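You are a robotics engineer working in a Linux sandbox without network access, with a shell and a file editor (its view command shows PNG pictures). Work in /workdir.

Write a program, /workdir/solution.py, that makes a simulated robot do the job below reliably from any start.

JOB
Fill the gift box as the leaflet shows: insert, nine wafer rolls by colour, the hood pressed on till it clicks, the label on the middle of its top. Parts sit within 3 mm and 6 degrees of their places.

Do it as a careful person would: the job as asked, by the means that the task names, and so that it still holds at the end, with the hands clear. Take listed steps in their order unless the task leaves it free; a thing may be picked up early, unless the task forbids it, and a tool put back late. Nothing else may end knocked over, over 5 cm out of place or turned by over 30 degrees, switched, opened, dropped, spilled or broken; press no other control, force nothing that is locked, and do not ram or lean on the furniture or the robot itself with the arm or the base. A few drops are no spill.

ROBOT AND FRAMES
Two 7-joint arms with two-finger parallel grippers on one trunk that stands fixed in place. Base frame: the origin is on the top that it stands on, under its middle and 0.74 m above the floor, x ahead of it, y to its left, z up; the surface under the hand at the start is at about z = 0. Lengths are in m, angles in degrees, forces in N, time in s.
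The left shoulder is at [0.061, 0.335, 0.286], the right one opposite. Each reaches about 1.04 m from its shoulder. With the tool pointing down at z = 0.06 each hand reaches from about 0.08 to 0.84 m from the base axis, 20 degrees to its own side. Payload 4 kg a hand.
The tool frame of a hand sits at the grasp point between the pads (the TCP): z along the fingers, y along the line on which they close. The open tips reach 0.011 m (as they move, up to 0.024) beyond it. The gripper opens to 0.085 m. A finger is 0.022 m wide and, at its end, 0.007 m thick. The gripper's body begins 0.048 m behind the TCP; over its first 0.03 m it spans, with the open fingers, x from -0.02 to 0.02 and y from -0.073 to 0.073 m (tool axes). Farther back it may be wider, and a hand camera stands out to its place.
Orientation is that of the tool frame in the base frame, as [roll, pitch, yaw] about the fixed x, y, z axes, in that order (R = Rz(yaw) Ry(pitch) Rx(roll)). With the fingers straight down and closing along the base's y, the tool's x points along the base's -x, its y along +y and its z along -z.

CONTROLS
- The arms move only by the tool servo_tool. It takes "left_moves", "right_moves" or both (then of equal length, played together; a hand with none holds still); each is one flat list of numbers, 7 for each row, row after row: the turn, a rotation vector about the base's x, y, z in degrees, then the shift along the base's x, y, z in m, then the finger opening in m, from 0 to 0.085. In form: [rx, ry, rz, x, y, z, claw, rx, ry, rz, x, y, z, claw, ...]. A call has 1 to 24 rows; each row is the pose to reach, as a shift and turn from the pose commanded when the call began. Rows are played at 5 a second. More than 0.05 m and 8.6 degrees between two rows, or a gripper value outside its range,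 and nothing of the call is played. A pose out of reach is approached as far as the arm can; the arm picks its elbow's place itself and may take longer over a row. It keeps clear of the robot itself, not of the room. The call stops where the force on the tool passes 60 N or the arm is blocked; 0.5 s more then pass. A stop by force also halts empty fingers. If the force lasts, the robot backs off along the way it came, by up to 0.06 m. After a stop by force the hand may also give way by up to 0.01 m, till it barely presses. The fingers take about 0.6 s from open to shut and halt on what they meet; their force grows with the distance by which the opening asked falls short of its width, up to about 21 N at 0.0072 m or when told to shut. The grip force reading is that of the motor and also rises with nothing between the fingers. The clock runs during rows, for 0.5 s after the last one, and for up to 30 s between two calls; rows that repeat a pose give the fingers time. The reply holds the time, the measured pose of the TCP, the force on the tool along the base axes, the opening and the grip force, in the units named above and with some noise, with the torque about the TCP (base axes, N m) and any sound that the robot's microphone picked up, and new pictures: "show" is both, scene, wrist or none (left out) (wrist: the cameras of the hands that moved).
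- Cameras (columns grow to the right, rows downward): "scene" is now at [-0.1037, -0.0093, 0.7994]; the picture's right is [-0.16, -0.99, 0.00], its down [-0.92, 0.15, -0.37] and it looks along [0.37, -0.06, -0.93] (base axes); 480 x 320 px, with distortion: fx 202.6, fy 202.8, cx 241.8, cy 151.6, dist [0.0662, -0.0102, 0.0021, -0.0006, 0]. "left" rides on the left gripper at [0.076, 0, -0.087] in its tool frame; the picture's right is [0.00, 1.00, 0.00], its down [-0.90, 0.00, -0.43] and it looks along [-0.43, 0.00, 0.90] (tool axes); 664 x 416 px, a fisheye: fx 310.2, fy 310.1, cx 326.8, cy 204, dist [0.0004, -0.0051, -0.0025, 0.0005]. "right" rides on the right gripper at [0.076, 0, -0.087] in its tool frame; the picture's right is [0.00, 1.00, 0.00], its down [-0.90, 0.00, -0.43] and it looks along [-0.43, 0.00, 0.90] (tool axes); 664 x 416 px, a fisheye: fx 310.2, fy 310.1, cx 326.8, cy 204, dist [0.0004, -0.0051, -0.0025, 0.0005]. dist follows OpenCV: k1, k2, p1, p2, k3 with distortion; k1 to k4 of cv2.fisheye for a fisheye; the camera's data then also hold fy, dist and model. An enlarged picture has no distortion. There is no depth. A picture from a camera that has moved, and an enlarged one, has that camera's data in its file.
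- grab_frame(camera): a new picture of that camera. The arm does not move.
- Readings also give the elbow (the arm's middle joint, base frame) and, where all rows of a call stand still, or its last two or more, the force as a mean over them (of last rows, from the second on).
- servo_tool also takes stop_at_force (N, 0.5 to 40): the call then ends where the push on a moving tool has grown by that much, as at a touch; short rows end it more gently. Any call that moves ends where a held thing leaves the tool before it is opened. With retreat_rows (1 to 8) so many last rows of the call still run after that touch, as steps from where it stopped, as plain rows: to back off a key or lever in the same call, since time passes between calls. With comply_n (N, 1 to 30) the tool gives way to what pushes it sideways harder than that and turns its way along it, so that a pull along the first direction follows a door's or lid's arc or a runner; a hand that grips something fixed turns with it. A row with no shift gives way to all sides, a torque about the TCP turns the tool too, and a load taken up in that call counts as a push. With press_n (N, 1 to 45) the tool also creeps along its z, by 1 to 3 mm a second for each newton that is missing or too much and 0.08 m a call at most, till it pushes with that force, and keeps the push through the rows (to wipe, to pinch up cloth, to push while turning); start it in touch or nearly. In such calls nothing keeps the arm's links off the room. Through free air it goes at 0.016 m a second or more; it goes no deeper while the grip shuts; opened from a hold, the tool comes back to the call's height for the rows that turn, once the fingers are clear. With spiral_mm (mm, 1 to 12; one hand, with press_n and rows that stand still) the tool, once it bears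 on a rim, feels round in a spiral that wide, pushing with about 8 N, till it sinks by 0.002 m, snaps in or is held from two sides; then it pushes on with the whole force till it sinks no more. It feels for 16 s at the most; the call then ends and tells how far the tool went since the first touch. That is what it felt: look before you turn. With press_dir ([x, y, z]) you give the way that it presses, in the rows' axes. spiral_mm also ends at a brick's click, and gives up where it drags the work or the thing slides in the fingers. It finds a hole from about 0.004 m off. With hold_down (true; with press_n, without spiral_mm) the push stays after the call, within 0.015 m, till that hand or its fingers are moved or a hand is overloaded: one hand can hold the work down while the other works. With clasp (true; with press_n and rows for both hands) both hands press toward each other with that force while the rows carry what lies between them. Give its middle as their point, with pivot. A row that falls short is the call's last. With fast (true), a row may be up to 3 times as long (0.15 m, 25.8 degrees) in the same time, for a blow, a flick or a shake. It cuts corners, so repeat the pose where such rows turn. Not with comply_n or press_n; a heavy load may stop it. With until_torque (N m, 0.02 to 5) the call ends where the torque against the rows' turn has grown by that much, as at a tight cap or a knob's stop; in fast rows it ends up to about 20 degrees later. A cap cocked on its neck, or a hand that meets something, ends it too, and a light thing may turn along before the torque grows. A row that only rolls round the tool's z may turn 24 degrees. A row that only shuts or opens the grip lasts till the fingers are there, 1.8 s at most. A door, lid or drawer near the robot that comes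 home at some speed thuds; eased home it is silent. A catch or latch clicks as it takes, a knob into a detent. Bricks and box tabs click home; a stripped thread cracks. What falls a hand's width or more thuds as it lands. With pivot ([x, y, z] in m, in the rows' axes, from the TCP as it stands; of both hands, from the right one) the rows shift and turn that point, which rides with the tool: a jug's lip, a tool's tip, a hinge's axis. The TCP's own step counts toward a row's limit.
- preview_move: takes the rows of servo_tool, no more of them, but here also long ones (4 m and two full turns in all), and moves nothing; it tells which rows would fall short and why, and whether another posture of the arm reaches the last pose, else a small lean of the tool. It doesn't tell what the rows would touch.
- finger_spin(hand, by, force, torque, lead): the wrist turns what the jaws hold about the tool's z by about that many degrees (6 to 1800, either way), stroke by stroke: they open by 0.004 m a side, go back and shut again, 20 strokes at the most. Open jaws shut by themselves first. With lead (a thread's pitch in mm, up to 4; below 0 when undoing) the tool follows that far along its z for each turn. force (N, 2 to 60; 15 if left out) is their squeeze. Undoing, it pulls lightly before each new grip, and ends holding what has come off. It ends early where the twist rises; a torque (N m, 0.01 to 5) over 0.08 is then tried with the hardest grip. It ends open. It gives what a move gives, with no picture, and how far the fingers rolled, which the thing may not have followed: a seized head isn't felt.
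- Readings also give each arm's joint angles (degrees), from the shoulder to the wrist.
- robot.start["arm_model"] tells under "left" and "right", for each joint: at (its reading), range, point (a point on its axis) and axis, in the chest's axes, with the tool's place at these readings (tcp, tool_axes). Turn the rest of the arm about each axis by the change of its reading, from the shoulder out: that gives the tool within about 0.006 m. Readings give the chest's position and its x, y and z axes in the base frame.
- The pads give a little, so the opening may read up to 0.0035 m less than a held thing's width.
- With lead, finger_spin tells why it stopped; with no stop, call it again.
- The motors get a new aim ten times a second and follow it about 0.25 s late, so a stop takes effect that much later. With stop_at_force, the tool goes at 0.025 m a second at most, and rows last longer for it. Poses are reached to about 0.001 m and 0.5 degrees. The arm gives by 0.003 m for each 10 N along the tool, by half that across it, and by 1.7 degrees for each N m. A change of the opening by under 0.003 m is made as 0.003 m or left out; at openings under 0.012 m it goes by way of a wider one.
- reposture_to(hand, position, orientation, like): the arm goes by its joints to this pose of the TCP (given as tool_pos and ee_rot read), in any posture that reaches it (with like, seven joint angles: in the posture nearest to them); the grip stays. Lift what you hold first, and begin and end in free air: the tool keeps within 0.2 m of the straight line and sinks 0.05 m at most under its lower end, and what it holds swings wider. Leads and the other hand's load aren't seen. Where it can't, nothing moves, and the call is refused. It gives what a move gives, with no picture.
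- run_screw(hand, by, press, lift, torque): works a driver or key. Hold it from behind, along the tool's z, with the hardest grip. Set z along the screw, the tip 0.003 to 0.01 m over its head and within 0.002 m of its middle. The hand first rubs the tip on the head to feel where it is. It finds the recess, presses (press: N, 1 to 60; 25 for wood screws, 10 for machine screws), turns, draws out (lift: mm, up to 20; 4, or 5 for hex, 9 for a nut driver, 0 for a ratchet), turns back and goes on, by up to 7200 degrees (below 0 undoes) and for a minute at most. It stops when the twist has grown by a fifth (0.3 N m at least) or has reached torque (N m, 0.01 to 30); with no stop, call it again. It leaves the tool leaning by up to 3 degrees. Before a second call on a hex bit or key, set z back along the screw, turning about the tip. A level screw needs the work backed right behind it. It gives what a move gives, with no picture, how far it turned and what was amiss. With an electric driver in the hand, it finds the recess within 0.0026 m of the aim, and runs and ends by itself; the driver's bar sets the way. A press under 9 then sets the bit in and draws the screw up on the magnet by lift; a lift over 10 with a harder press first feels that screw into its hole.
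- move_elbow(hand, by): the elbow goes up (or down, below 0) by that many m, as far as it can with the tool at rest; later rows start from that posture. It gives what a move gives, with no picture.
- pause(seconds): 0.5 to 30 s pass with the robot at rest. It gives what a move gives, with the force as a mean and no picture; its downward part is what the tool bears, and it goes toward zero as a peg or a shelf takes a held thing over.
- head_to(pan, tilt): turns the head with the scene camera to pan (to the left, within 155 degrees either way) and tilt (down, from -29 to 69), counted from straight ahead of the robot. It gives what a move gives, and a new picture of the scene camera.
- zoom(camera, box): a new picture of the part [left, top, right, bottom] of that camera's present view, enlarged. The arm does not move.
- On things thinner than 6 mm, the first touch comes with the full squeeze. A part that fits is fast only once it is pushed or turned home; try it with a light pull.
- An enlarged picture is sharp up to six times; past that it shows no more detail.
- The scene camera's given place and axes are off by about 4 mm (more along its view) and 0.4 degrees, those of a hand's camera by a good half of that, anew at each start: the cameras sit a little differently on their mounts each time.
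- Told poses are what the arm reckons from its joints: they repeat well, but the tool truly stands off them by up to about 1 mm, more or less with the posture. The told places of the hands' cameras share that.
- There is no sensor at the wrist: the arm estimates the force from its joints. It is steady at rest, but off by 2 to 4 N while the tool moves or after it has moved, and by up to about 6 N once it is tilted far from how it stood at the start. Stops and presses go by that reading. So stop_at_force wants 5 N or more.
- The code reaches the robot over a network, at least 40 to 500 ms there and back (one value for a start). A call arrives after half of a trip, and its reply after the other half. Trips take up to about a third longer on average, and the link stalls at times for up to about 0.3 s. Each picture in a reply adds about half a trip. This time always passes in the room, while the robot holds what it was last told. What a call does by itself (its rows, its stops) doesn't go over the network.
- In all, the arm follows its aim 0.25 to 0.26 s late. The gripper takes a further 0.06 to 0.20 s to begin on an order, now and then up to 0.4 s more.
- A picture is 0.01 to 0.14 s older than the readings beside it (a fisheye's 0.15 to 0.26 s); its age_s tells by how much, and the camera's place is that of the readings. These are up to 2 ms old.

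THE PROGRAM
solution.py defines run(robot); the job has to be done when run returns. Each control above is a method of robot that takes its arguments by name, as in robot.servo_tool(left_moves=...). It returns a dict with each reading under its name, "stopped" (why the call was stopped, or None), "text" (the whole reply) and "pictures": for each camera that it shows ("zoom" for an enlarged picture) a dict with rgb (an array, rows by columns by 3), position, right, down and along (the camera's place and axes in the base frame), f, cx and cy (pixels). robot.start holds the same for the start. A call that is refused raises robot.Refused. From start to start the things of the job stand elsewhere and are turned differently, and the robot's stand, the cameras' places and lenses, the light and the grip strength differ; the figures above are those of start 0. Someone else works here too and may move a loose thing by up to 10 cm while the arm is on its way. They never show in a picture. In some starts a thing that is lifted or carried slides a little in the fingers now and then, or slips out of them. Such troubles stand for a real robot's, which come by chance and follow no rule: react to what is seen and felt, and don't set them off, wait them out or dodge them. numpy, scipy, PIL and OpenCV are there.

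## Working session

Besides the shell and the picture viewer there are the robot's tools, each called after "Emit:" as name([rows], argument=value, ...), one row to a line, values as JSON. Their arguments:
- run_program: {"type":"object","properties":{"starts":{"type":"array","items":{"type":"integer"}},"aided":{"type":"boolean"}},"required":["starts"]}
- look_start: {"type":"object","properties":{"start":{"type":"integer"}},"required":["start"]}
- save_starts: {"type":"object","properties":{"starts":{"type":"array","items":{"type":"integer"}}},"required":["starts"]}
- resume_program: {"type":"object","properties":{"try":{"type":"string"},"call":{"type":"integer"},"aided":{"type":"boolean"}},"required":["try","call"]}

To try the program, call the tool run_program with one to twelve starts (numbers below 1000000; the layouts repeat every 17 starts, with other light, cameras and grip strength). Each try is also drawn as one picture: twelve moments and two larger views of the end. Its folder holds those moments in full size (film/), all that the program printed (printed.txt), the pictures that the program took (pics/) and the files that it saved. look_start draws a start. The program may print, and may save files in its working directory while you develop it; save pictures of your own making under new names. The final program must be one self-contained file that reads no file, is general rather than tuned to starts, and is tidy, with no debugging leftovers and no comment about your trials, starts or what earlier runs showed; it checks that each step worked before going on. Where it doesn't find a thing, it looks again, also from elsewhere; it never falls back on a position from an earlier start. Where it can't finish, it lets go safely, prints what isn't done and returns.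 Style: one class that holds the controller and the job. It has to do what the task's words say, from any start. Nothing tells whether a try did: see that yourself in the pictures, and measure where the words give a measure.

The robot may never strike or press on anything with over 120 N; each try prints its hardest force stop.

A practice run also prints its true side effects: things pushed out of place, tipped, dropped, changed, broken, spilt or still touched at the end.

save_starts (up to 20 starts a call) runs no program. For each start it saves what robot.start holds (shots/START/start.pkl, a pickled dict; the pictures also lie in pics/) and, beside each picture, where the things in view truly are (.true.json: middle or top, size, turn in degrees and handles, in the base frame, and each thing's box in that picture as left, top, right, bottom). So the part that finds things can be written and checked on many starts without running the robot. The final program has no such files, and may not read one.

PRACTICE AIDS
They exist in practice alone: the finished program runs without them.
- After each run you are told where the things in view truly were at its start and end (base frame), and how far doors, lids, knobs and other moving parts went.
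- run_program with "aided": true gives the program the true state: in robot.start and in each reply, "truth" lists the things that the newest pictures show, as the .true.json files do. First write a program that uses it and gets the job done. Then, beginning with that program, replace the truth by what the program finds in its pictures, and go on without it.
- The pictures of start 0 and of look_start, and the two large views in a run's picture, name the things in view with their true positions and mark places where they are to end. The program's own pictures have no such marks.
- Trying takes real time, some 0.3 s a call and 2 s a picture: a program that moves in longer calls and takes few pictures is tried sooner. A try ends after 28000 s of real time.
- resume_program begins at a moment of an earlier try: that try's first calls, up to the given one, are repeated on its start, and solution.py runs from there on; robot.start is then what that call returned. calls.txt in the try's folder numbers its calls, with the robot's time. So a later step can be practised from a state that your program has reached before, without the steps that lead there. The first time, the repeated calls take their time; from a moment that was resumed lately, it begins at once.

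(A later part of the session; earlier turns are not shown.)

```bash
cd /workdir && for r in 019_start9 019_start16; do echo == $r; awk '/> place_label/{f=1} /> let_go/{if(f)exit} f' runs/$r/log.txt | cut -c1-230 | grep -v '^       err'; grep -A7 '> let_go' runs/$r/log.txt | head -12 | cut -c1-200; done
```

```text
== 019_start9
> place_label #269 []
> fetch_label #269 []
> plan_label #269 []
< plan_label ['left', 0, 45, -90]
  #270 504s ser l [311.7, -85.2, 150.6] [179.7, -0.1, -27.7] F [0.1, 2.2, 1.0] g 0.0 17.3   
  #271 505s ser l [311.5, -85.0, 150.5] [179.7, 0.0, -27.7] F [0.0, 2.3, 0.8] g 16.1 0.0   
  #272 506s rep l [310.9, -85.5, 200.7] [179.7, -0.1, -27.8] F [1.7, 0.4, 0.0] g 16.1 0.0 [57, 29, -1, 88, 0, 62, -31]  
  #273 512s rep l [383.9, 28.9, 203.1] [135.2, 0.2, 80.9] F [0.9, -0.8, 0.6] g 16.1 0.1 [66, 16, 0, 131, -96, -37, -41]  
  #274 514s rep l [383.5, 28.4, 152.8] [134.7, 0.1, 80.9] F [0.2, -0.2, 2.0] g 16.1 0.2 [67, 25, 0, 134, -80, -38, -62]  
  #275 515s ser l [383.5, 28.3, 152.8] [135.2, 0.2, 80.9] F [0.7, -0.6, 2.0] g 16.1 0.0   
  z276 search block 0.86 [471.5 11.6 0.0|0.0 0.0 -99.0]
  z276 fit block 0.77 [471.8 11.2 0.0|0.0 0.0 -99.1] d [0.3 0.4 0.0|0.0 0.0 -0.1] 
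  #277 518s ser l [386.8, 24.7, 63.2] [135.3, -0.3, 81.0] F [-2.6, 0.0, 2.0] g 16.1 0.1   
  z278 search block 0.77 [471.8 11.2 0.0|0.0 0.0 -99.1]
  z278 fit block 0.72 [472.4 11.5 0.0|0.0 0.0 -99.4] d [-0.4 0.6 0.0|0.0 0.0 -0.3] 
  #279 520s ser l [416.3, 20.0, 63.0] [134.7, 0.0, 81.0] F [-2.2, 1.2, 4.3] g 16.1 0.1 {'stop_at_force': 10}  
  #280 522s ser l [417.9, 19.4, 67.3] [134.1, 0.1, 81.0] F [-0.2, 1.9, 10.0] g 0.4 13.8   
  #281 525s ser l [415.6, 20.2, 94.6] [135.8, 0.2, 81.0] F [-0.5, -0.1, 1.5] g 0.4 14.0   
  #282 527s ser l [414.6, 20.6, 170.6] [135.8, 0.2, 81.0] F [-0.8, -0.9, -0.1] g 0.4 14.2   
  #283 530s rep l [414.4, 20.9, 290.8] [136.0, 0.1, 81.0] F [0.6, 1.1, 0.2] g 0.4 13.3 [61, 8, -1, 119, -120, -40, -7]  
  #284 REFUSED reposture_to it found no way there; nothing moved
  #285 534s rep l [439.7, -128.3, 261.4] [129.8, 0.1, 23.7] F [-0.9, -0.2, 0.2] g 0.4 14.1 [40, 20, 0, 113, -94, 20, 22]  
  #286 538s rep l [327.9, -54.7, 282.7] [110.1, 0.1, -27.7] F [1.5, -0.9, -0.4] g 0.4 13.9 [16, 33, -1, 109, -69, 79, 51]  
  #287 539s rep l [331.0, -54.9, 175.9] [107.8, -0.7, -27.6] F [4.9, 2.4, 28.2] g 4.8 18.3 [15, 48, -2, 111, -73, 75, 69]  
  #288 541s ser l [329.6, -54.8, 169.7] [111.0, 0.1, -27.8] F [1.6, 0.4, 1.9] g 0.0 17.1  STOP stopped in row 3 (left hand): the held thing left the tool; the commanded pose is now the measured one ['stopped in row 3 (left hand): 
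! place_label: the left hand did not get through: stopped in row 3 (left hand): the held thing left the tool; the commanded pose is now the measured one
> let_go #4 []
> survey #4 []
  #5 14s rep l [270.2, 509.9, 359.9] [-179.9, 0.0, 40.0] F [1.2, 1.1, 0.7] g 85.1 0.0 [-40, -4, 0, 101, 0, 83, 0]  
  #6 15s ser l [270.3, 509.9, 359.8] [-179.9, 0.0, 39.9] F [1.3, 1.1, 0.7] g 85.1 0.0   
       err [0.3 -0.1 -0.2|0.1 0.1 -0.1]
  #7 25s rep r [320.3, -340.5, 400.3] [179.8, -0.3, 0.3] F [0.7, 0.5, 0.4] g 85.1 0.0 [0, -7, 2, 96, 0, 91, 2]  
  #8 26s ser r [320.4, -340.6, 400.3] [-179.8, 0.3, -0.2] F [-0.1, 0.0, -0.1] g 85.1 0.0   
       err [0.4 -0.6 0.3|0.2 0.3 -0.2]
--
> let_go #288 []
  #289 543s ser l [329.7, -54.7, 170.0] [111.2, 0.2, -27.8] F [2.7, 1.4, 2.2] g 10.3 0.1   
> survey #289 []
== 019_start16
> place_label #299 []
> fetch_label #299 []
> plan_label #299 []
< plan_label ['right', 0, 32, -90]
  #300 652s ser l [288.4, -140.6, 150.2] [180.0, 0.4, -175.3] F [-0.4, 0.5, 2.0] g 0.0 24.7   
  #301 658s rep l [269.9, 509.9, 360.1] [-179.8, 0.1, 39.8] F [0.9, 1.7, 1.1] g 0.0 25.0 [-36, -4, 3, 101, 0, 83, 0]  
  #302 660s ser l [270.1, 509.9, 360.0] [179.9, -0.3, 40.3] F [-0.4, 0.7, 1.8] g 0.0 24.3   
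  #303 661s ser r [320.0, -340.2, 399.8] [179.9, 0.0, -0.2] F [-1.8, 1.2, 0.5] g 16.3 0.1   
  #304 666s rep r [358.3, 45.8, 150.4] [121.7, 0.0, 56.9] F [-1.8, 2.9, 0.9] g 16.3 0.1 [81, 50, 0, 89, 52, 79, -53]  
  #305 667s ser r [358.9, 45.7, 151.0] [122.2, 0.2, 56.9] F [-1.8, 3.5, 1.9] g 16.3 0.0   
  z306 search block 0.87 [427.5 6.2 0.0|0.0 0.0 -120.0]
  z306 fit block 0.82 [426.1 6.8 0.0|0.0 0.0 -122.9] d [0.1 -1.6 0.0|0.0 0.0 -2.9] 
  #307 671s ser r [351.2, 55.1, 58.9] [122.4, -0.2, 57.4] F [-2.1, 3.6, 2.7] g 16.3 0.1   
  z308 search block 0.69 [427.4 6.0 0.0|0.0 0.0 -122.9]
  z308 fit block 0.80 [426.6 5.4 0.0|0.0 0.0 -122.8] d [0.9 -0.4 0.0|0.0 0.0 0.1] 
  #309 674s ser r [376.5, 38.9, 58.8] [121.9, 0.0, 57.4] F [-2.0, 4.2, 1.1] g 16.3 0.0 {'stop_at_force': 10}  
  #310 676s ser r [376.9, 39.0, 62.2] [121.4, 0.0, 56.8] F [-1.2, 5.0, 6.1] g 0.5 27.2   
  #311 679s ser r [375.4, 39.2, 90.9] [122.0, 0.1, 57.4] F [-2.1, 2.7, 0.2] g 0.5 26.4   
  #312 680s ser r [375.3, 38.2, 159.7] [122.3, 0.1, 57.5] F [-3.8, 3.2, -0.2] g 0.5 26.6   
  #313 682s rep r [375.0, 38.7, 279.7] [122.3, 0.1, 57.5] F [-2.0, 4.5, -0.9] g 0.5 26.4 [79, 37, 0, 86, 51, 88, -39]  
  #314 689s rep r [290.9, -174.9, 282.5] [110.1, 0.2, -175.6] F [-0.3, -1.4, 0.3] g 0.5 26.9 [-27, 22, 1, 134, -52, 84, -109]  
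  #315 691s rep r [293.6, -175.1, 176.1] [107.2, 0.2, -176.1] F [9.7, -2.8, 40.4] g 3.9 30.6 [-28, 45, 1, 136, -57, 72, -87]  
  #316 692s ser r [292.8, -174.9, 176.3] [110.3, 0.3, -175.3] F [7.1, -3.8, 38.4] g 3.9 29.8   
! place_label: the right hand did not get through: out of reach
> let_go #4 []
> survey #4 []
  #5 14s rep l [270.0, 509.8, 360.3] [179.8, -0.1, 39.7] F [1.1, -0.5, 0.8] g 85.1 0.0 [-35, -5, 5, 101, 0, 83, 0]  
  #6 16s ser l [270.2, 509.7, 360.2] [-179.7, 0.3, 40.2] F [-0.3, -0.2, 0.6] g 85.1 0.0   
       err [0.2 -0.3 0.2|0.0 0.4 0.2]
  #7 24s rep r [320.2, -340.2, 399.7] [-179.7, 0.1, -0.2] F [-1.0, -0.4, 0.8] g 85.1 0.2 [-2, -7, 0, 96, 0, 91, 2]  
  #8 25s ser r [319.4, -339.9, 400.2] [179.7, -0.3, 0.3] F [-2.1, 1.1, 2.3] g 85.1 0.1   
       err [-0.6 0.1 0.2|-0.3 -0.3 0.3]
--
> let_go #316 []
  #317 694s ser l [270.0, 509.9, 360.0] [179.8, -0.3, 40.3] F [0.2, 0.0, 2.2] g 9.9 0.1   
  HEARD servo_tool ['heard'] ['heard: thud']
```

View /workdir/runs/019_start9/film.png

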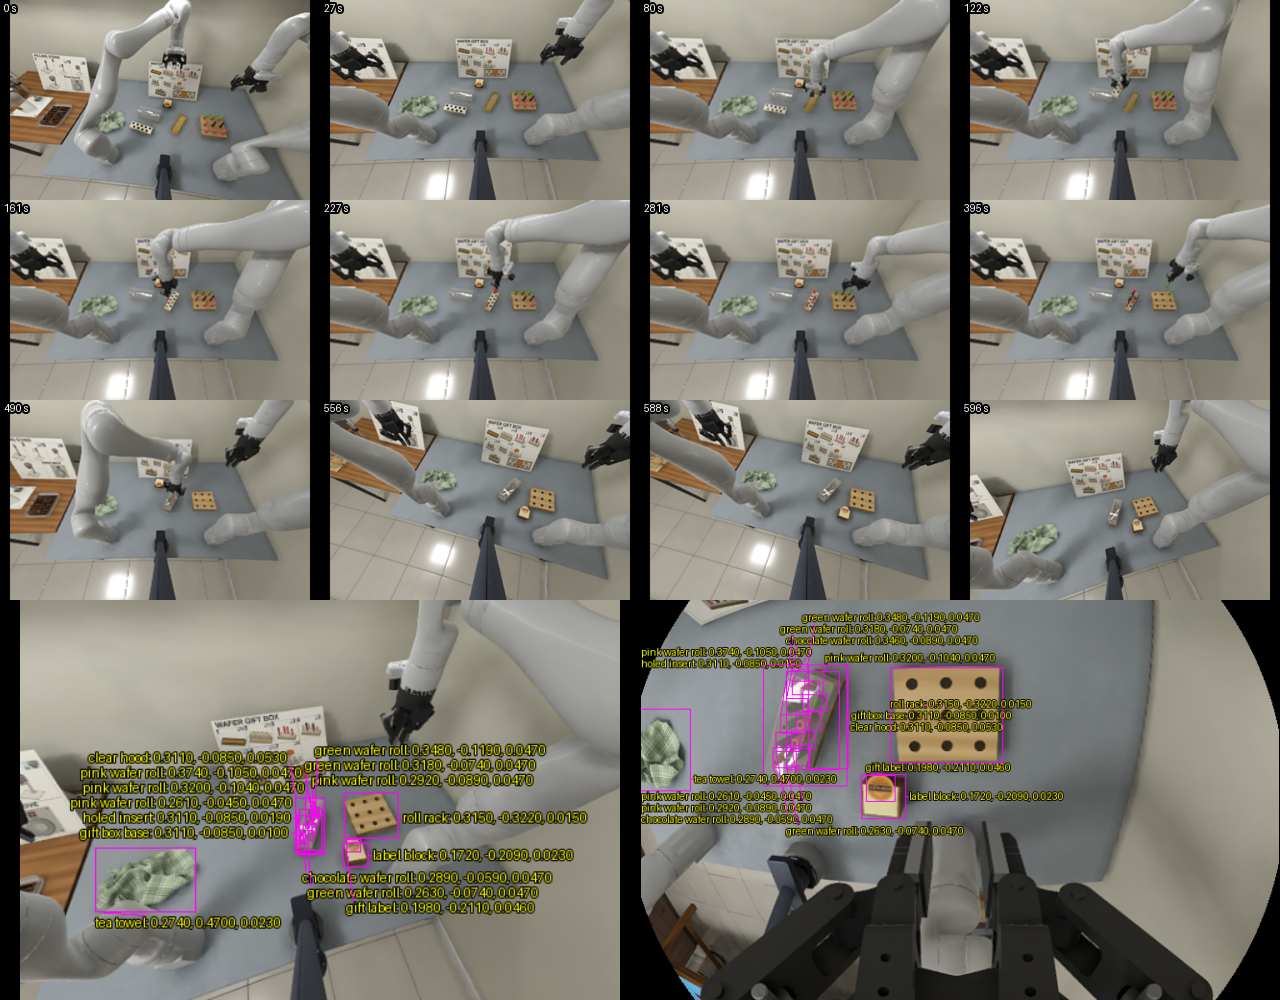

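```bash
cd /workdir && wc dev/parts/*.py dev/hook.py
```

```text
  139   803  5631 dev/parts/a_head.py
  296  1977 16361 dev/parts/b_motion.py
  284  2024 16794 dev/parts/c_vision.py
  610  3694 33931 dev/parts/d_job.py
   80   648  5583 dev/hook.py
 1409  9146 78300 total
```

```bash
cd /workdir && cat dev/parts/a_head.py dev/parts/b_motion.py
```

```text
"""Fill the wafer gift box: insert, nine rolls, hood, label.

The head camera finds the things, and each hand's own camera measures them again from close by.
Poses are 4 x 4 matrices in the base frame; a thing's origin is the middle of its underside.
"""
from contextlib import suppress
from itertools import product
from types import SimpleNamespace

import cv2
import numpy as np
from numpy.linalg import inv, norm
from scipy.ndimage import gaussian_filter1d
from scipy.optimize import least_squares
from scipy.spatial.transform import Rotation

HANDS = ('left', 'right')
OTHER = {'left': 'right', 'right': 'left'}

# The parts: length, width and height.
SIZE = {'base': (0.173, 0.060, 0.020), 'insert': (0.160, 0.0472, 0.030), 'hood': (0.173, 0.060, 0.086),
        'rack': (0.160, 0.150, 0.030), 'block': (0.070, 0.060, 0.046), 'leaflet': (0.420, 0.190, 0.265)}
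SEAT = {'insert': 0.004, 'hood': 0.010}          # heights at which these rest on the base
ROLL_RADIUS, ROLL_BORE, ROLL_LENGTH, ROLL_TOP = 0.0072, 0.0041, 0.085, 0.090
HOLE_RADIUS, LABEL_RADIUS = 0.0088, 0.024
HOLES = np.array([(0.016 * (i - 4), 0.0118 if i % 2 else -0.0118) for i in range(9)])
SLOTS = np.array(list(product((-0.052, 0, 0.052), (-0.05, 0, 0.05))))
LABEL_ON_BLOCK = (0, -0.025, 0.0463)

# The leaflet's steps 3 to 5: the holes, counted along the insert, that each colour goes into.
FILLING = {'pink': (0, 3, 5, 8), 'chocolate': (2, 6), 'green': (1, 4, 7)}

ROLL_SHOWS = 0.0555                              # a seated roll stands so high above the insert
SQUEEZE = 0.003                                  # the opening asked lies so far under a part's width
LABEL_TILT = 20                                  # the held label meets the hood at this angle
SURE = {'base': 0.55, 'insert': 0.5, 'hood': 0.35, 'rack': 0.6, 'block': 0.55}   # least scores of a find

OPEN = 0.085
DOWN = np.diag([-1.0, 1.0, -1.0, 1.0])           # fingers down, closing along y, the camera toward -x
FINGERS = 72                                     # so many of a hand's balls stand for its fingers
CEILING = 0.10                                   # nothing on the table but the leaflet is higher
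PARK = {'left': ((0.27, 0.51, 0.36), 220), 'right': ((0.32, -0.34, 0.40), 180)}

# Weights on a picture's three tones (red, yellow, light).
WARM, LIGHT, BLUE = np.array([1, 1, 0]), np.array([0, 0, 1]), np.array([-1 / 3, -2 / 3, 1])
HUE = {'pink': np.array([1, -0.3, 0]), 'chocolate': np.array([1.3, 0.3, 0]), 'green': np.array([-0.7, 0.7, 0])}


def frame(position=(0, 0, 0), yaw=0.0, pitch=0.0, roll=0.0):
    pose = np.eye(4)
    pose[:3, :3] = Rotation.from_euler('xyz', [roll, pitch, yaw], degrees=True).as_matrix()
    pose[:3, 3] = position
    return pose


def twist(six):
    """The pose with this shift and rotation vector (radians)."""
    pose = np.eye(4)
    pose[:3, :3] = cv2.Rodrigues(np.array(six[3:], float))[0]
    pose[:3, 3] = six[:3]
    return pose


def carry(pose, points):
    return np.asarray(points, float) @ pose[:3, :3].T + pose[:3, 3]


def shifted(pose, by):
    return twist([*by, 0, 0, 0]) @ pose


def raised(pose, by):
    return shifted(pose, (0, 0, by))


def yaw_of(pose):
    return np.degrees(np.arctan2(pose[1, 0], pose[0, 0]))


def apart(a, b):
    """Distance (m) and angle (degrees) between two poses."""
    cosine = (np.trace(a[:3, :3].T @ b[:3, :3]) - 1) / 2
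    return norm(a[:3, 3] - b[:3, 3]), np.degrees(np.arccos(np.clip(cosine, -1, 1)))


def blend(a, b, share):
    """The pose part of the way from a to b."""
    turn = cv2.Rodrigues(b[:3, :3] @ a[:3, :3].T)[0].ravel()
    pose = twist([0, 0, 0, *(share * turn)]) @ a
    pose[:3, 3] = a[:3, 3] + share * (b[:3, 3] - a[:3, 3])
    return pose


def chain(start, end, radius, count):
    """A row of balls (x, y, z, radius)."""
    share = np.arange(count)[:, None] / (count - 1)
    return np.array([*start, radius]) * (1 - share) + np.array([*end, radius]) * share


def moved(pose, balls):
    return np.c_[carry(pose, balls[:, :3]), balls[:, 3]]


def clearance(balls, pose, half):
    """The least distance between these balls and a box with this middle and these half sizes."""
    beyond = abs((balls[:, :3] - pose[:3, 3]) @ pose[:3, :3]) - half
    return (norm(np.maximum(beyond, 0), axis=1) + np.minimum(beyond.max(1), 0) - balls[:, 3]).min()


def ramp(values, low, high):
    return np.clip((values - low) / (high - low), 0, 1)


def arc(centre, radius, start=0.0, end=345.0, count=24):
    """Points and tangents of a level arc."""
    angle = np.radians(np.linspace(start, end, count))
    x, y = np.cos(angle), np.sin(angle)
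    return np.c_[x, y, 0 * x] * radius + centre, np.c_[-y, x, 0 * x] * np.sign(end - start)


def line(start, end, count):
    """Points and tangents of a straight edge."""
    way = np.subtract(end, start, dtype=float)
    return np.linspace(start, end, count), np.tile(way / norm(way), (count, 1))


def sides(length, width, profile, eye, sense=1):
    """The four outermost (sense -1: innermost) edges, seen from eye, of sides through (inset, height)."""
    profile, edges = np.array(profile), []
    for out, half, run in (((1, 0), length, width), ((0, 1), width, length),
                           ((-1, 0), length, width), ((0, -1), width, length)):
        reach = half / 2 - profile[:, 0]
        best = np.argmax(sense * (reach - eye[:2] @ out) / (eye[2] - profile[:, 1]))
        middle = np.array([*np.multiply(out, reach[best]), profile[best, 1]])
        way = np.array([-out[1], out[0], 0]) * sense * (run / 2 - 0.005)
        edges.append(line(middle - way, middle + way, int(8 + 130 * run)))
    return edges


class GiftBox:
    """The controller and the job. A step that can't go on raises RuntimeError."""

    def __init__(self, robot):
        self.robot = robot
        self.reading = dict(robot.start)
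        self.lens = dict(robot.start['pictures'])
        self.mount = {hand: inv(self.tool(hand)) @ self.camera_pose(self.lens[hand]) for hand in HANDS}
        self.trim = {camera: np.eye(4) for camera in self.lens}
        self.table_tone = {}
        self.arm = {hand: self.straighten(robot.start['arm_model'][hand]) for hand in HANDS}
        self.claw = {hand: min(self.reading[hand + '_finger_gap'], OPEN) for hand in HANDS}
        self.aim = {hand: self.tool(hand)[:3, 3] for hand in HANDS}
        self.load = {hand: np.zeros((0, 4)) for hand in HANDS}
        self.held = dict.fromkeys(HANDS)
        self.clicked = False
        self.at = {}
        self.calibrated = set()
        self.done = []
        self.filled = set()
        self.stock = []

    # ------------------------------------------------------------------ the arms' geometry

    def tool(self, hand):
        roll, pitch, yaw = self.reading[hand + '_ee_rot']
        return frame(self.reading[hand + '_tool_pos'], yaw, pitch, roll)

    def joints(self, hand):
        return np.array(self.reading[hand + '_joint angles'], float)

    def straighten(self, model):
        """The arm's points, axes and tool with every joint at zero, when it stands straight up."""
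        points = np.array([*model['point'], model['tcp']]) + self.reading['chest position']
        axes, tool = np.array(model['axis'], float), np.array(model['tool_axes']).T
        axes /= norm(axes, axis=1, keepdims=True)
        for i in range(6, -1, -1):
            turn = cv2.Rodrigues(-np.radians(model['at'][i]) * axes[i])[0]
            points[i + 1:] = (points[i + 1:] - points[i]) @ turn.T + points[i]
            axes[i + 1:], tool = axes[i + 1:] @ turn.T, turn @ tool
        return SimpleNamespace(points=points, axes=axes, tool=Rotation.from_matrix(tool).as_matrix(),
                               limits=np.array(model['range']), shoulder=np.r_[points[0, :2], points[1, 2]])

    def forward(self, hand, joints):
        """The elbow's place and the tool's pose at these joint angles."""
        arm = self.arm[hand]
        points, tool = arm.points.copy(), np.eye(4)
        tool[:3, :3] = arm.tool
        for i in range(6, -1, -1):
            turn = cv2.Rodrigues(np.radians(joints[i]) * arm.axes[i])[0]
            points[i + 1:] = (points[i + 1:] - points[i]) @ turn.T + points[i]
            tool[:3, :3] = turn @ tool[:3, :3]
        tool[:3, 3] = points[7]
        return points[3], tool

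    def inverse(self, hand, pose):
        """Joint angles for a pose, with the elbow straight above the line from shoulder to wrist."""
        arm = self.arm[hand]
        upper, fore, wrist = np.diff(arm.points[1::2, 2])
        aside = arm.points[5, 1] - arm.points[0, 1]
        x, y, z = pose[:3, 3] - wrist * pose[:3, 2] - arm.shoulder
        out = np.sqrt(max(x * x + y * y - aside * aside, 1e-9))
        cosine = (out * out + z * z - upper * upper - fore * fore) / (2 * upper * fore)
        if abs(cosine) > 0.96 or out < 0.06:
            return []
        swing, bend = np.arctan2(y, x) - np.arctan2(aside, out), np.arccos(cosine)
        lean = np.arctan2(out, z) - np.arctan2(fore * np.sin(bend), upper + fore * cosine)
        rest = frame(yaw=np.degrees(swing), pitch=np.degrees(lean + bend))[:3, :3].T @ pose[:3, :3] @ arm.tool.T
        a, b, c = np.arctan2(rest[1, 2], rest[0, 2]), np.arccos(np.clip(rest[2, 2], -1, 1)), np.arctan2(rest[2, 1], -rest[2, 0])
        answers = [(np.degrees([swing, lean, 0, bend, *twists]) * np.round(arm.axes.sum(1)) + 180) % 360 - 180
                   for twists in ((a, b, c), (a + np.pi, -b, c + np.pi))]
        margin = np.array([20, 5, 0, 3, 10, 4, 4])
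        return [q for q in answers if (q > arm.limits[:, 0] + margin).all() and (q < arm.limits[:, 1] - margin).all()]

    def tip(self, claw):
        """How far the finger tips reach beyond the TCP at this opening."""
        return np.interp(claw, (0.016, 0.047, 0.06, OPEN), (0.024, 0.0213, 0.019, 0.011))

    def pinch(self, place, yaw, lean, claw):
        """The tool pose with the finger tips at a place, the wrist leaning toward the camera's side."""
        return place @ frame(yaw=yaw, pitch=-lean) @ DOWN @ frame((0, 0, -self.tip(claw)))

    def hand_balls(self, claw):
        """Balls that cover the hand in the tool frame: first the fingers, then links, body, camera and wrist."""
        tip, half = self.tip(claw), claw / 2
        knuckle = np.array([np.interp(claw, (0, 0.047, OPEN), (0.0555, 0.0615, 0.062)), -0.064 - 0.28 * claw])
        fingers, links = [], []
        for side in (-1, 1):
            for x in (-1, 0, 1):
                fingers += [chain((0.007 * x, side * (half + 0.004), tip - 0.003), (0.007 * x, side * (half + 0.004), tip - 0.036), 0.0042, 7),
                            chain((0.004 * x, side * (half + 0.008), tip - 0.012), (0.004 * x, side * (half + 0.008), tip - 0.045), 0.006, 5)]
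            for x in (-0.008, 0.008):
                joint = (x, side * (half + 0.026), tip - 0.049)
                links += [chain(joint, (x, side * knuckle[0], knuckle[1]), 0.0075, 6),
                          chain((1.4 * x, side * (half + 0.009), tip - 0.045), (1.4 * x, side * 0.013, -0.08), 0.008, 5)]
        body = [(0, 0, -0.075, 0.03), (0, 0, -0.1, 0.042), (0, 0, -0.13, 0.042), (0.076, 0, -0.098, 0.021),
                (0.05, 0, -0.113, 0.015), (-0.042, 0, -0.102, 0.027), (0.052, -0.025, -0.153, 0.026), (0.052, 0.025, -0.153, 0.026)]
        return np.concatenate(fingers + links + [body, chain((0, 0, -0.17), (0, 0, -0.31), 0.047, 4)])

    def arm_balls(self, hand, joints, claw):
        """Balls that cover the load, the hand and the arm, in that order."""
        elbow, tool = self.forward(hand, joints)
        shoulder = self.arm[hand].shoulder
        return np.r_[moved(tool, np.r_[self.load[hand], self.hand_balls(claw)]),
                     chain(carry(tool, (0, 0, -0.31)), elbow, 0.05, 6),
                     chain(elbow, 0.6 * shoulder + 0.4 * elbow, 0.055, 5)]

    def obstacles(self):
        """Boxes to keep clear of: the pose of each one's middle, and its half sizes."""
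        boxes = {'table': (frame((0, 0, -1)), (3, 3, 1)), 'mast': (frame((-0.02, 0, 0)), (0.06, 0.035, 0.9))}
        for hand, yaw in product(HANDS, (0, 45, 90, 135)):
            boxes[hand, yaw] = (frame(self.arm[hand].shoulder * (1, 1, 0), yaw), (0.047, 0.0195, 0.33))
        for name in ('base', 'insert', 'hood', 'rack', 'block'):
            if name in self.at:
                boxes[name] = (self.at[name], np.multiply(SIZE[name], (0.5, 0.5, 1)))
        if any(self.stock):
            boxes['stock'] = (self.at['rack'], (0.061, 0.061, ROLL_TOP))
        if self.filled:
            boxes['filling'] = (self.at['base'], (0.075, 0.023, ROLL_TOP))
        if 'leaflet' in self.at:
            slope = self.at['leaflet'] @ frame((0, -0.095, 0), roll=-22) @ frame((0, 0.04, 0))
            boxes['leaflet'] = (slope, (0.215, 0.04, 0.3))
        else:
            boxes['leaflet'] = (frame((0.9, 0, 0)), (0.5, 1, SIZE['leaflet'][2]))
        # The room's side wall isn't measured, so the arms stay near the things and their own stands.
        edge = min([-0.49] + [pose[1, 3] - 0.3 for name, pose in self.at.items() if name == 'rack'])
        boxes['wall'] = (frame((0, edge - 1, 0)), (3, 1, 3))
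        return boxes

    def gaps(self, hand, joints, claw, touch=(), rival=None):
        """The arm's distance from each obstacle and from the other arm. Fingers and load may touch some."""
        balls, near = self.arm_balls(hand, joints, claw), len(self.load[hand]) + FINGERS
        gaps = [clearance(balls[near:] if name in touch else balls, *box) for name, box in self.obstacles().items()]
        other = OTHER[hand]
        rival = self.arm_balls(other, self.joints(other), self.claw[other]) if rival is None else rival
        far = rival[len(self.load[other])::2]
        between = norm(balls[:, None, :3] - far[:, :3], axis=2) - balls[:, 3:] - far[:, 3]
        return np.array(gaps + [between.min()])

    def posture(self, hand, pose, claw, touch=(), rival=None):
        """The best joint angles for a pose, after a cost that grows as reach and room get tight."""
        best = (np.inf, None)
        for joints in self.inverse(hand, pose):
            gaps = self.gaps(hand, joints, claw, touch, rival)
            cost = 40 * (ramp(gaps, 0.04, 0) ** 2).sum() + 1000 * (gaps < 0.002).sum() + 0.04 * abs(joints[4]) \
                + 0.5 * max(0, 25 - abs(joints[5])) + 0.5 * max(0, 45 - joints[3]) + 0.5 * max(0, joints[3] - 136) \
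                + 0.3 * max(0, abs(joints[6]) - 160)
            if cost < best[0]:
                best = (cost, joints)
        return best

    def aloft(self, hand, pose, claw):
        """The pose, raised till hand and load pass over everything on the table."""
        balls = moved(pose, np.r_[self.load[hand], self.hand_balls(claw)])
        return raised(pose, max(0, CEILING + 0.025 - (balls[:, 2] - balls[:, 3]).min()))

    def effort(self, hand, pose, claw, touch=(), rival=None, rise=0.12):
        """The cost of working at a pose that is approached from straight above."""
        cost, joints = self.posture(hand, pose, claw, touch, rival)
        if joints is None:
            return np.inf
        above = [q for q in self.inverse(hand, raised(pose, rise)) if abs(q - joints).max() < 70]
        return cost + (0 if above else np.inf)

    # ------------------------------------------------------------------ moving

    def call(self, control, **arguments):
        reply = getattr(self.robot, control)(**arguments)
        self.reading.update(reply)
        self.clicked |= any(text.startswith('heard') and ('snap' in text or 'click' in text)
                            for text in reply['text'].splitlines())
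        return reply

    def commanded(self, hand):
        """The pose from which the robot counts the next rows."""
        pose = self.tool(hand)
        pose[:3, 3] = self.aim[hand]
        return pose

    def move(self, hand, *poses, claw=None, step=0.035, rest=2, **options):
        """Take the tool through poses in straight lines. Returns why it stopped short, or None."""
        self.claw[hand] = self.claw[hand] if claw is None else claw
        path = [self.commanded(hand)]
        for pose in poses:
            distance, angle = apart(path[-1], pose)
            count = int(max(distance / step, angle / 7)) + 1
            path += [blend(path[-1], pose, (i + 1) / count) for i in range(count)]
        path += [path[-1]] * rest
        for first in range(0, len(path) - 1, 24):
            start, rows = path[first], []
            for pose in path[first + 1:first + 25]:
                rows += [*Rotation.from_matrix(pose[:3, :3] @ start[:3, :3].T).as_rotvec(degrees=True),
                         *(pose[:3, 3] - start[:3, 3]), self.claw[hand]]
            reply = self.call('servo_tool', **{hand + '_moves': [float(v) for v in rows]}, **options)
            if reply['stopped']:
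                break
        astray = reply['stopped'] or 'press_n' in options or apart(path[-1], self.tool(hand))[0] > 0.0012
        self.aim[hand] = (self.tool(hand) if astray else path[-1])[:3, 3]
        return reply['stopped']

    def glide(self, hand, *poses, **options):
        """A move through free air, which has to arrive."""
        stopped = self.move(hand, *poses, **options)
        if stopped or (poses and apart(self.tool(hand), poses[-1])[0] > 0.006):
            raise RuntimeError(f'the {hand} hand did not get through: {stopped or "out of reach"}')

    def grip(self, hand, claw):
        self.move(hand, claw=claw, rest=5)

    def press(self, hand, spot, force):
        """Press straight down with the shut fingers, and come away again. Returns how far below spot they got."""
        self.glide(hand, raised(spot, 0.004), step=0.01)
        self.move(hand, rest=8, press_n=force, press_dir=[0, 0, -1])
        depth = spot[2, 3] - self.tool(hand)[2, 3]
        self.move(hand, raised(self.tool(hand), 0.008 + 0.0007 * force), step=0.005, rest=1)
        return depth

    def rise(self, hand):
        high = self.aloft(hand, self.tool(hand), self.claw[hand])
        if apart(high, self.tool(hand))[0] > 0.004:
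            self.glide(hand, high, step=0.025, rest=0)

    def swing(self, hand, pose, joints, splits=2):
        """Go by the joints to a pose, in halves if the robot refuses the whole way."""
        angles = Rotation.from_matrix(pose[:3, :3]).as_euler('xyz', degrees=True)
        try:
            reply = self.call('reposture_to', hand=hand, position=pose[:3, 3].tolist(),
                              orientation=angles.tolist(), like=joints.tolist())
        except self.robot.Refused as refusal:
            if not splits:
                raise RuntimeError(f'the {hand} arm finds no way: {refusal}') from refusal
            halfway = (self.joints(hand) + joints) / 2
            self.swing(hand, self.forward(hand, halfway)[1], halfway, splits - 1)
            return self.swing(hand, pose, joints, splits - 1)
        self.aim[hand] = (self.tool(hand) if reply['stopped'] else pose)[:3, 3]
        if reply['stopped']:
            raise RuntimeError(f'the {hand} arm was stopped: {reply["stopped"]}')

    def headroom(self, hand, route):
        """The least room on a way through these joint angles; what is near at its start may stay so."""
        room, grace = np.inf, np.maximum(0.02 - self.gaps(hand, route[0], self.claw[hand]), 0)
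        for start, end in zip(route, route[1:]):
            for joints in np.linspace(start, end, int(abs(end - start).max() / 8) + 3)[1:]:
                balls = self.arm_balls(hand, joints, self.claw[hand])
                room = min(room, (self.gaps(hand, joints, self.claw[hand]) + grace).min(),
                           (balls[:, 2] - balls[:, 3]).min() - CEILING + 0.01)
        return room

    def travel(self, hand, pose, like):
        """Go by the joints to a pose high over the table, by a detour where the direct way is tight."""
        def stop_at(place, near):
            answers = self.inverse(hand, place)
            return (place, min(answers, key=lambda q: abs(q - near).sum())) if answers else None

        here, now, goal = self.tool(hand), self.joints(hand), stop_at(pose, like)
        if goal is None:
            raise RuntimeError(f'the {hand} arm does not reach')
        routes = [[goal]] + [[stop_at(raised(here, by), now), stop_at(raised(pose, by), like), goal]
                             for by in (0.05, 0.12, 0.22)]
        for share, turn in product((0.5, 0.2, 0.8), (0, 90, -90)):
            middle = now + share * (goal[1] - now)
            middle[1:] = 0, 0, 85, 0, 90, np.clip(middle[6] + turn, -170, 170)
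            routes.append([(self.forward(hand, middle)[1], middle), goal])
        best = (-np.inf, None)
        for route in filter(all, routes):
            room = self.headroom(hand, [now] + [joints for _, joints in route])
            if room > best[0] + 0.003:
                best = (room, route)
            if best[0] > 0.018:
                break
        if best[0] < 0.002:
            raise RuntimeError(f'the {hand} arm has no free way')
        for place, joints in best[1]:
            self.swing(hand, place, joints)

    def go(self, hand, pose, claw=None, touch=()):
        """Up, over and down to a pose."""
        claw = self.claw[hand] if claw is None else claw
        joints = self.posture(hand, pose, claw, touch)[1]
        if joints is None:
            raise RuntimeError(f'the {hand} arm does not reach')
        self.rise(hand)
        if abs(claw - self.claw[hand]) > 0.003:
            self.move(hand, claw=claw, rest=1)
        self.travel(hand, self.aloft(hand, pose, claw), joints)
        self.glide(hand, pose, step=0.025)

    def parked(self, hand):
        """Balls that cover the arm in its parking place."""
        return self.arm_balls(hand, self.inverse(hand, frame(*PARK[hand]) @ DOWN)[0], OPEN)

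    def park(self, hand):
        pose = frame(*PARK[hand]) @ DOWN
        if apart(self.tool(hand), pose)[0] > 0.02:
            self.go(hand, pose)
```

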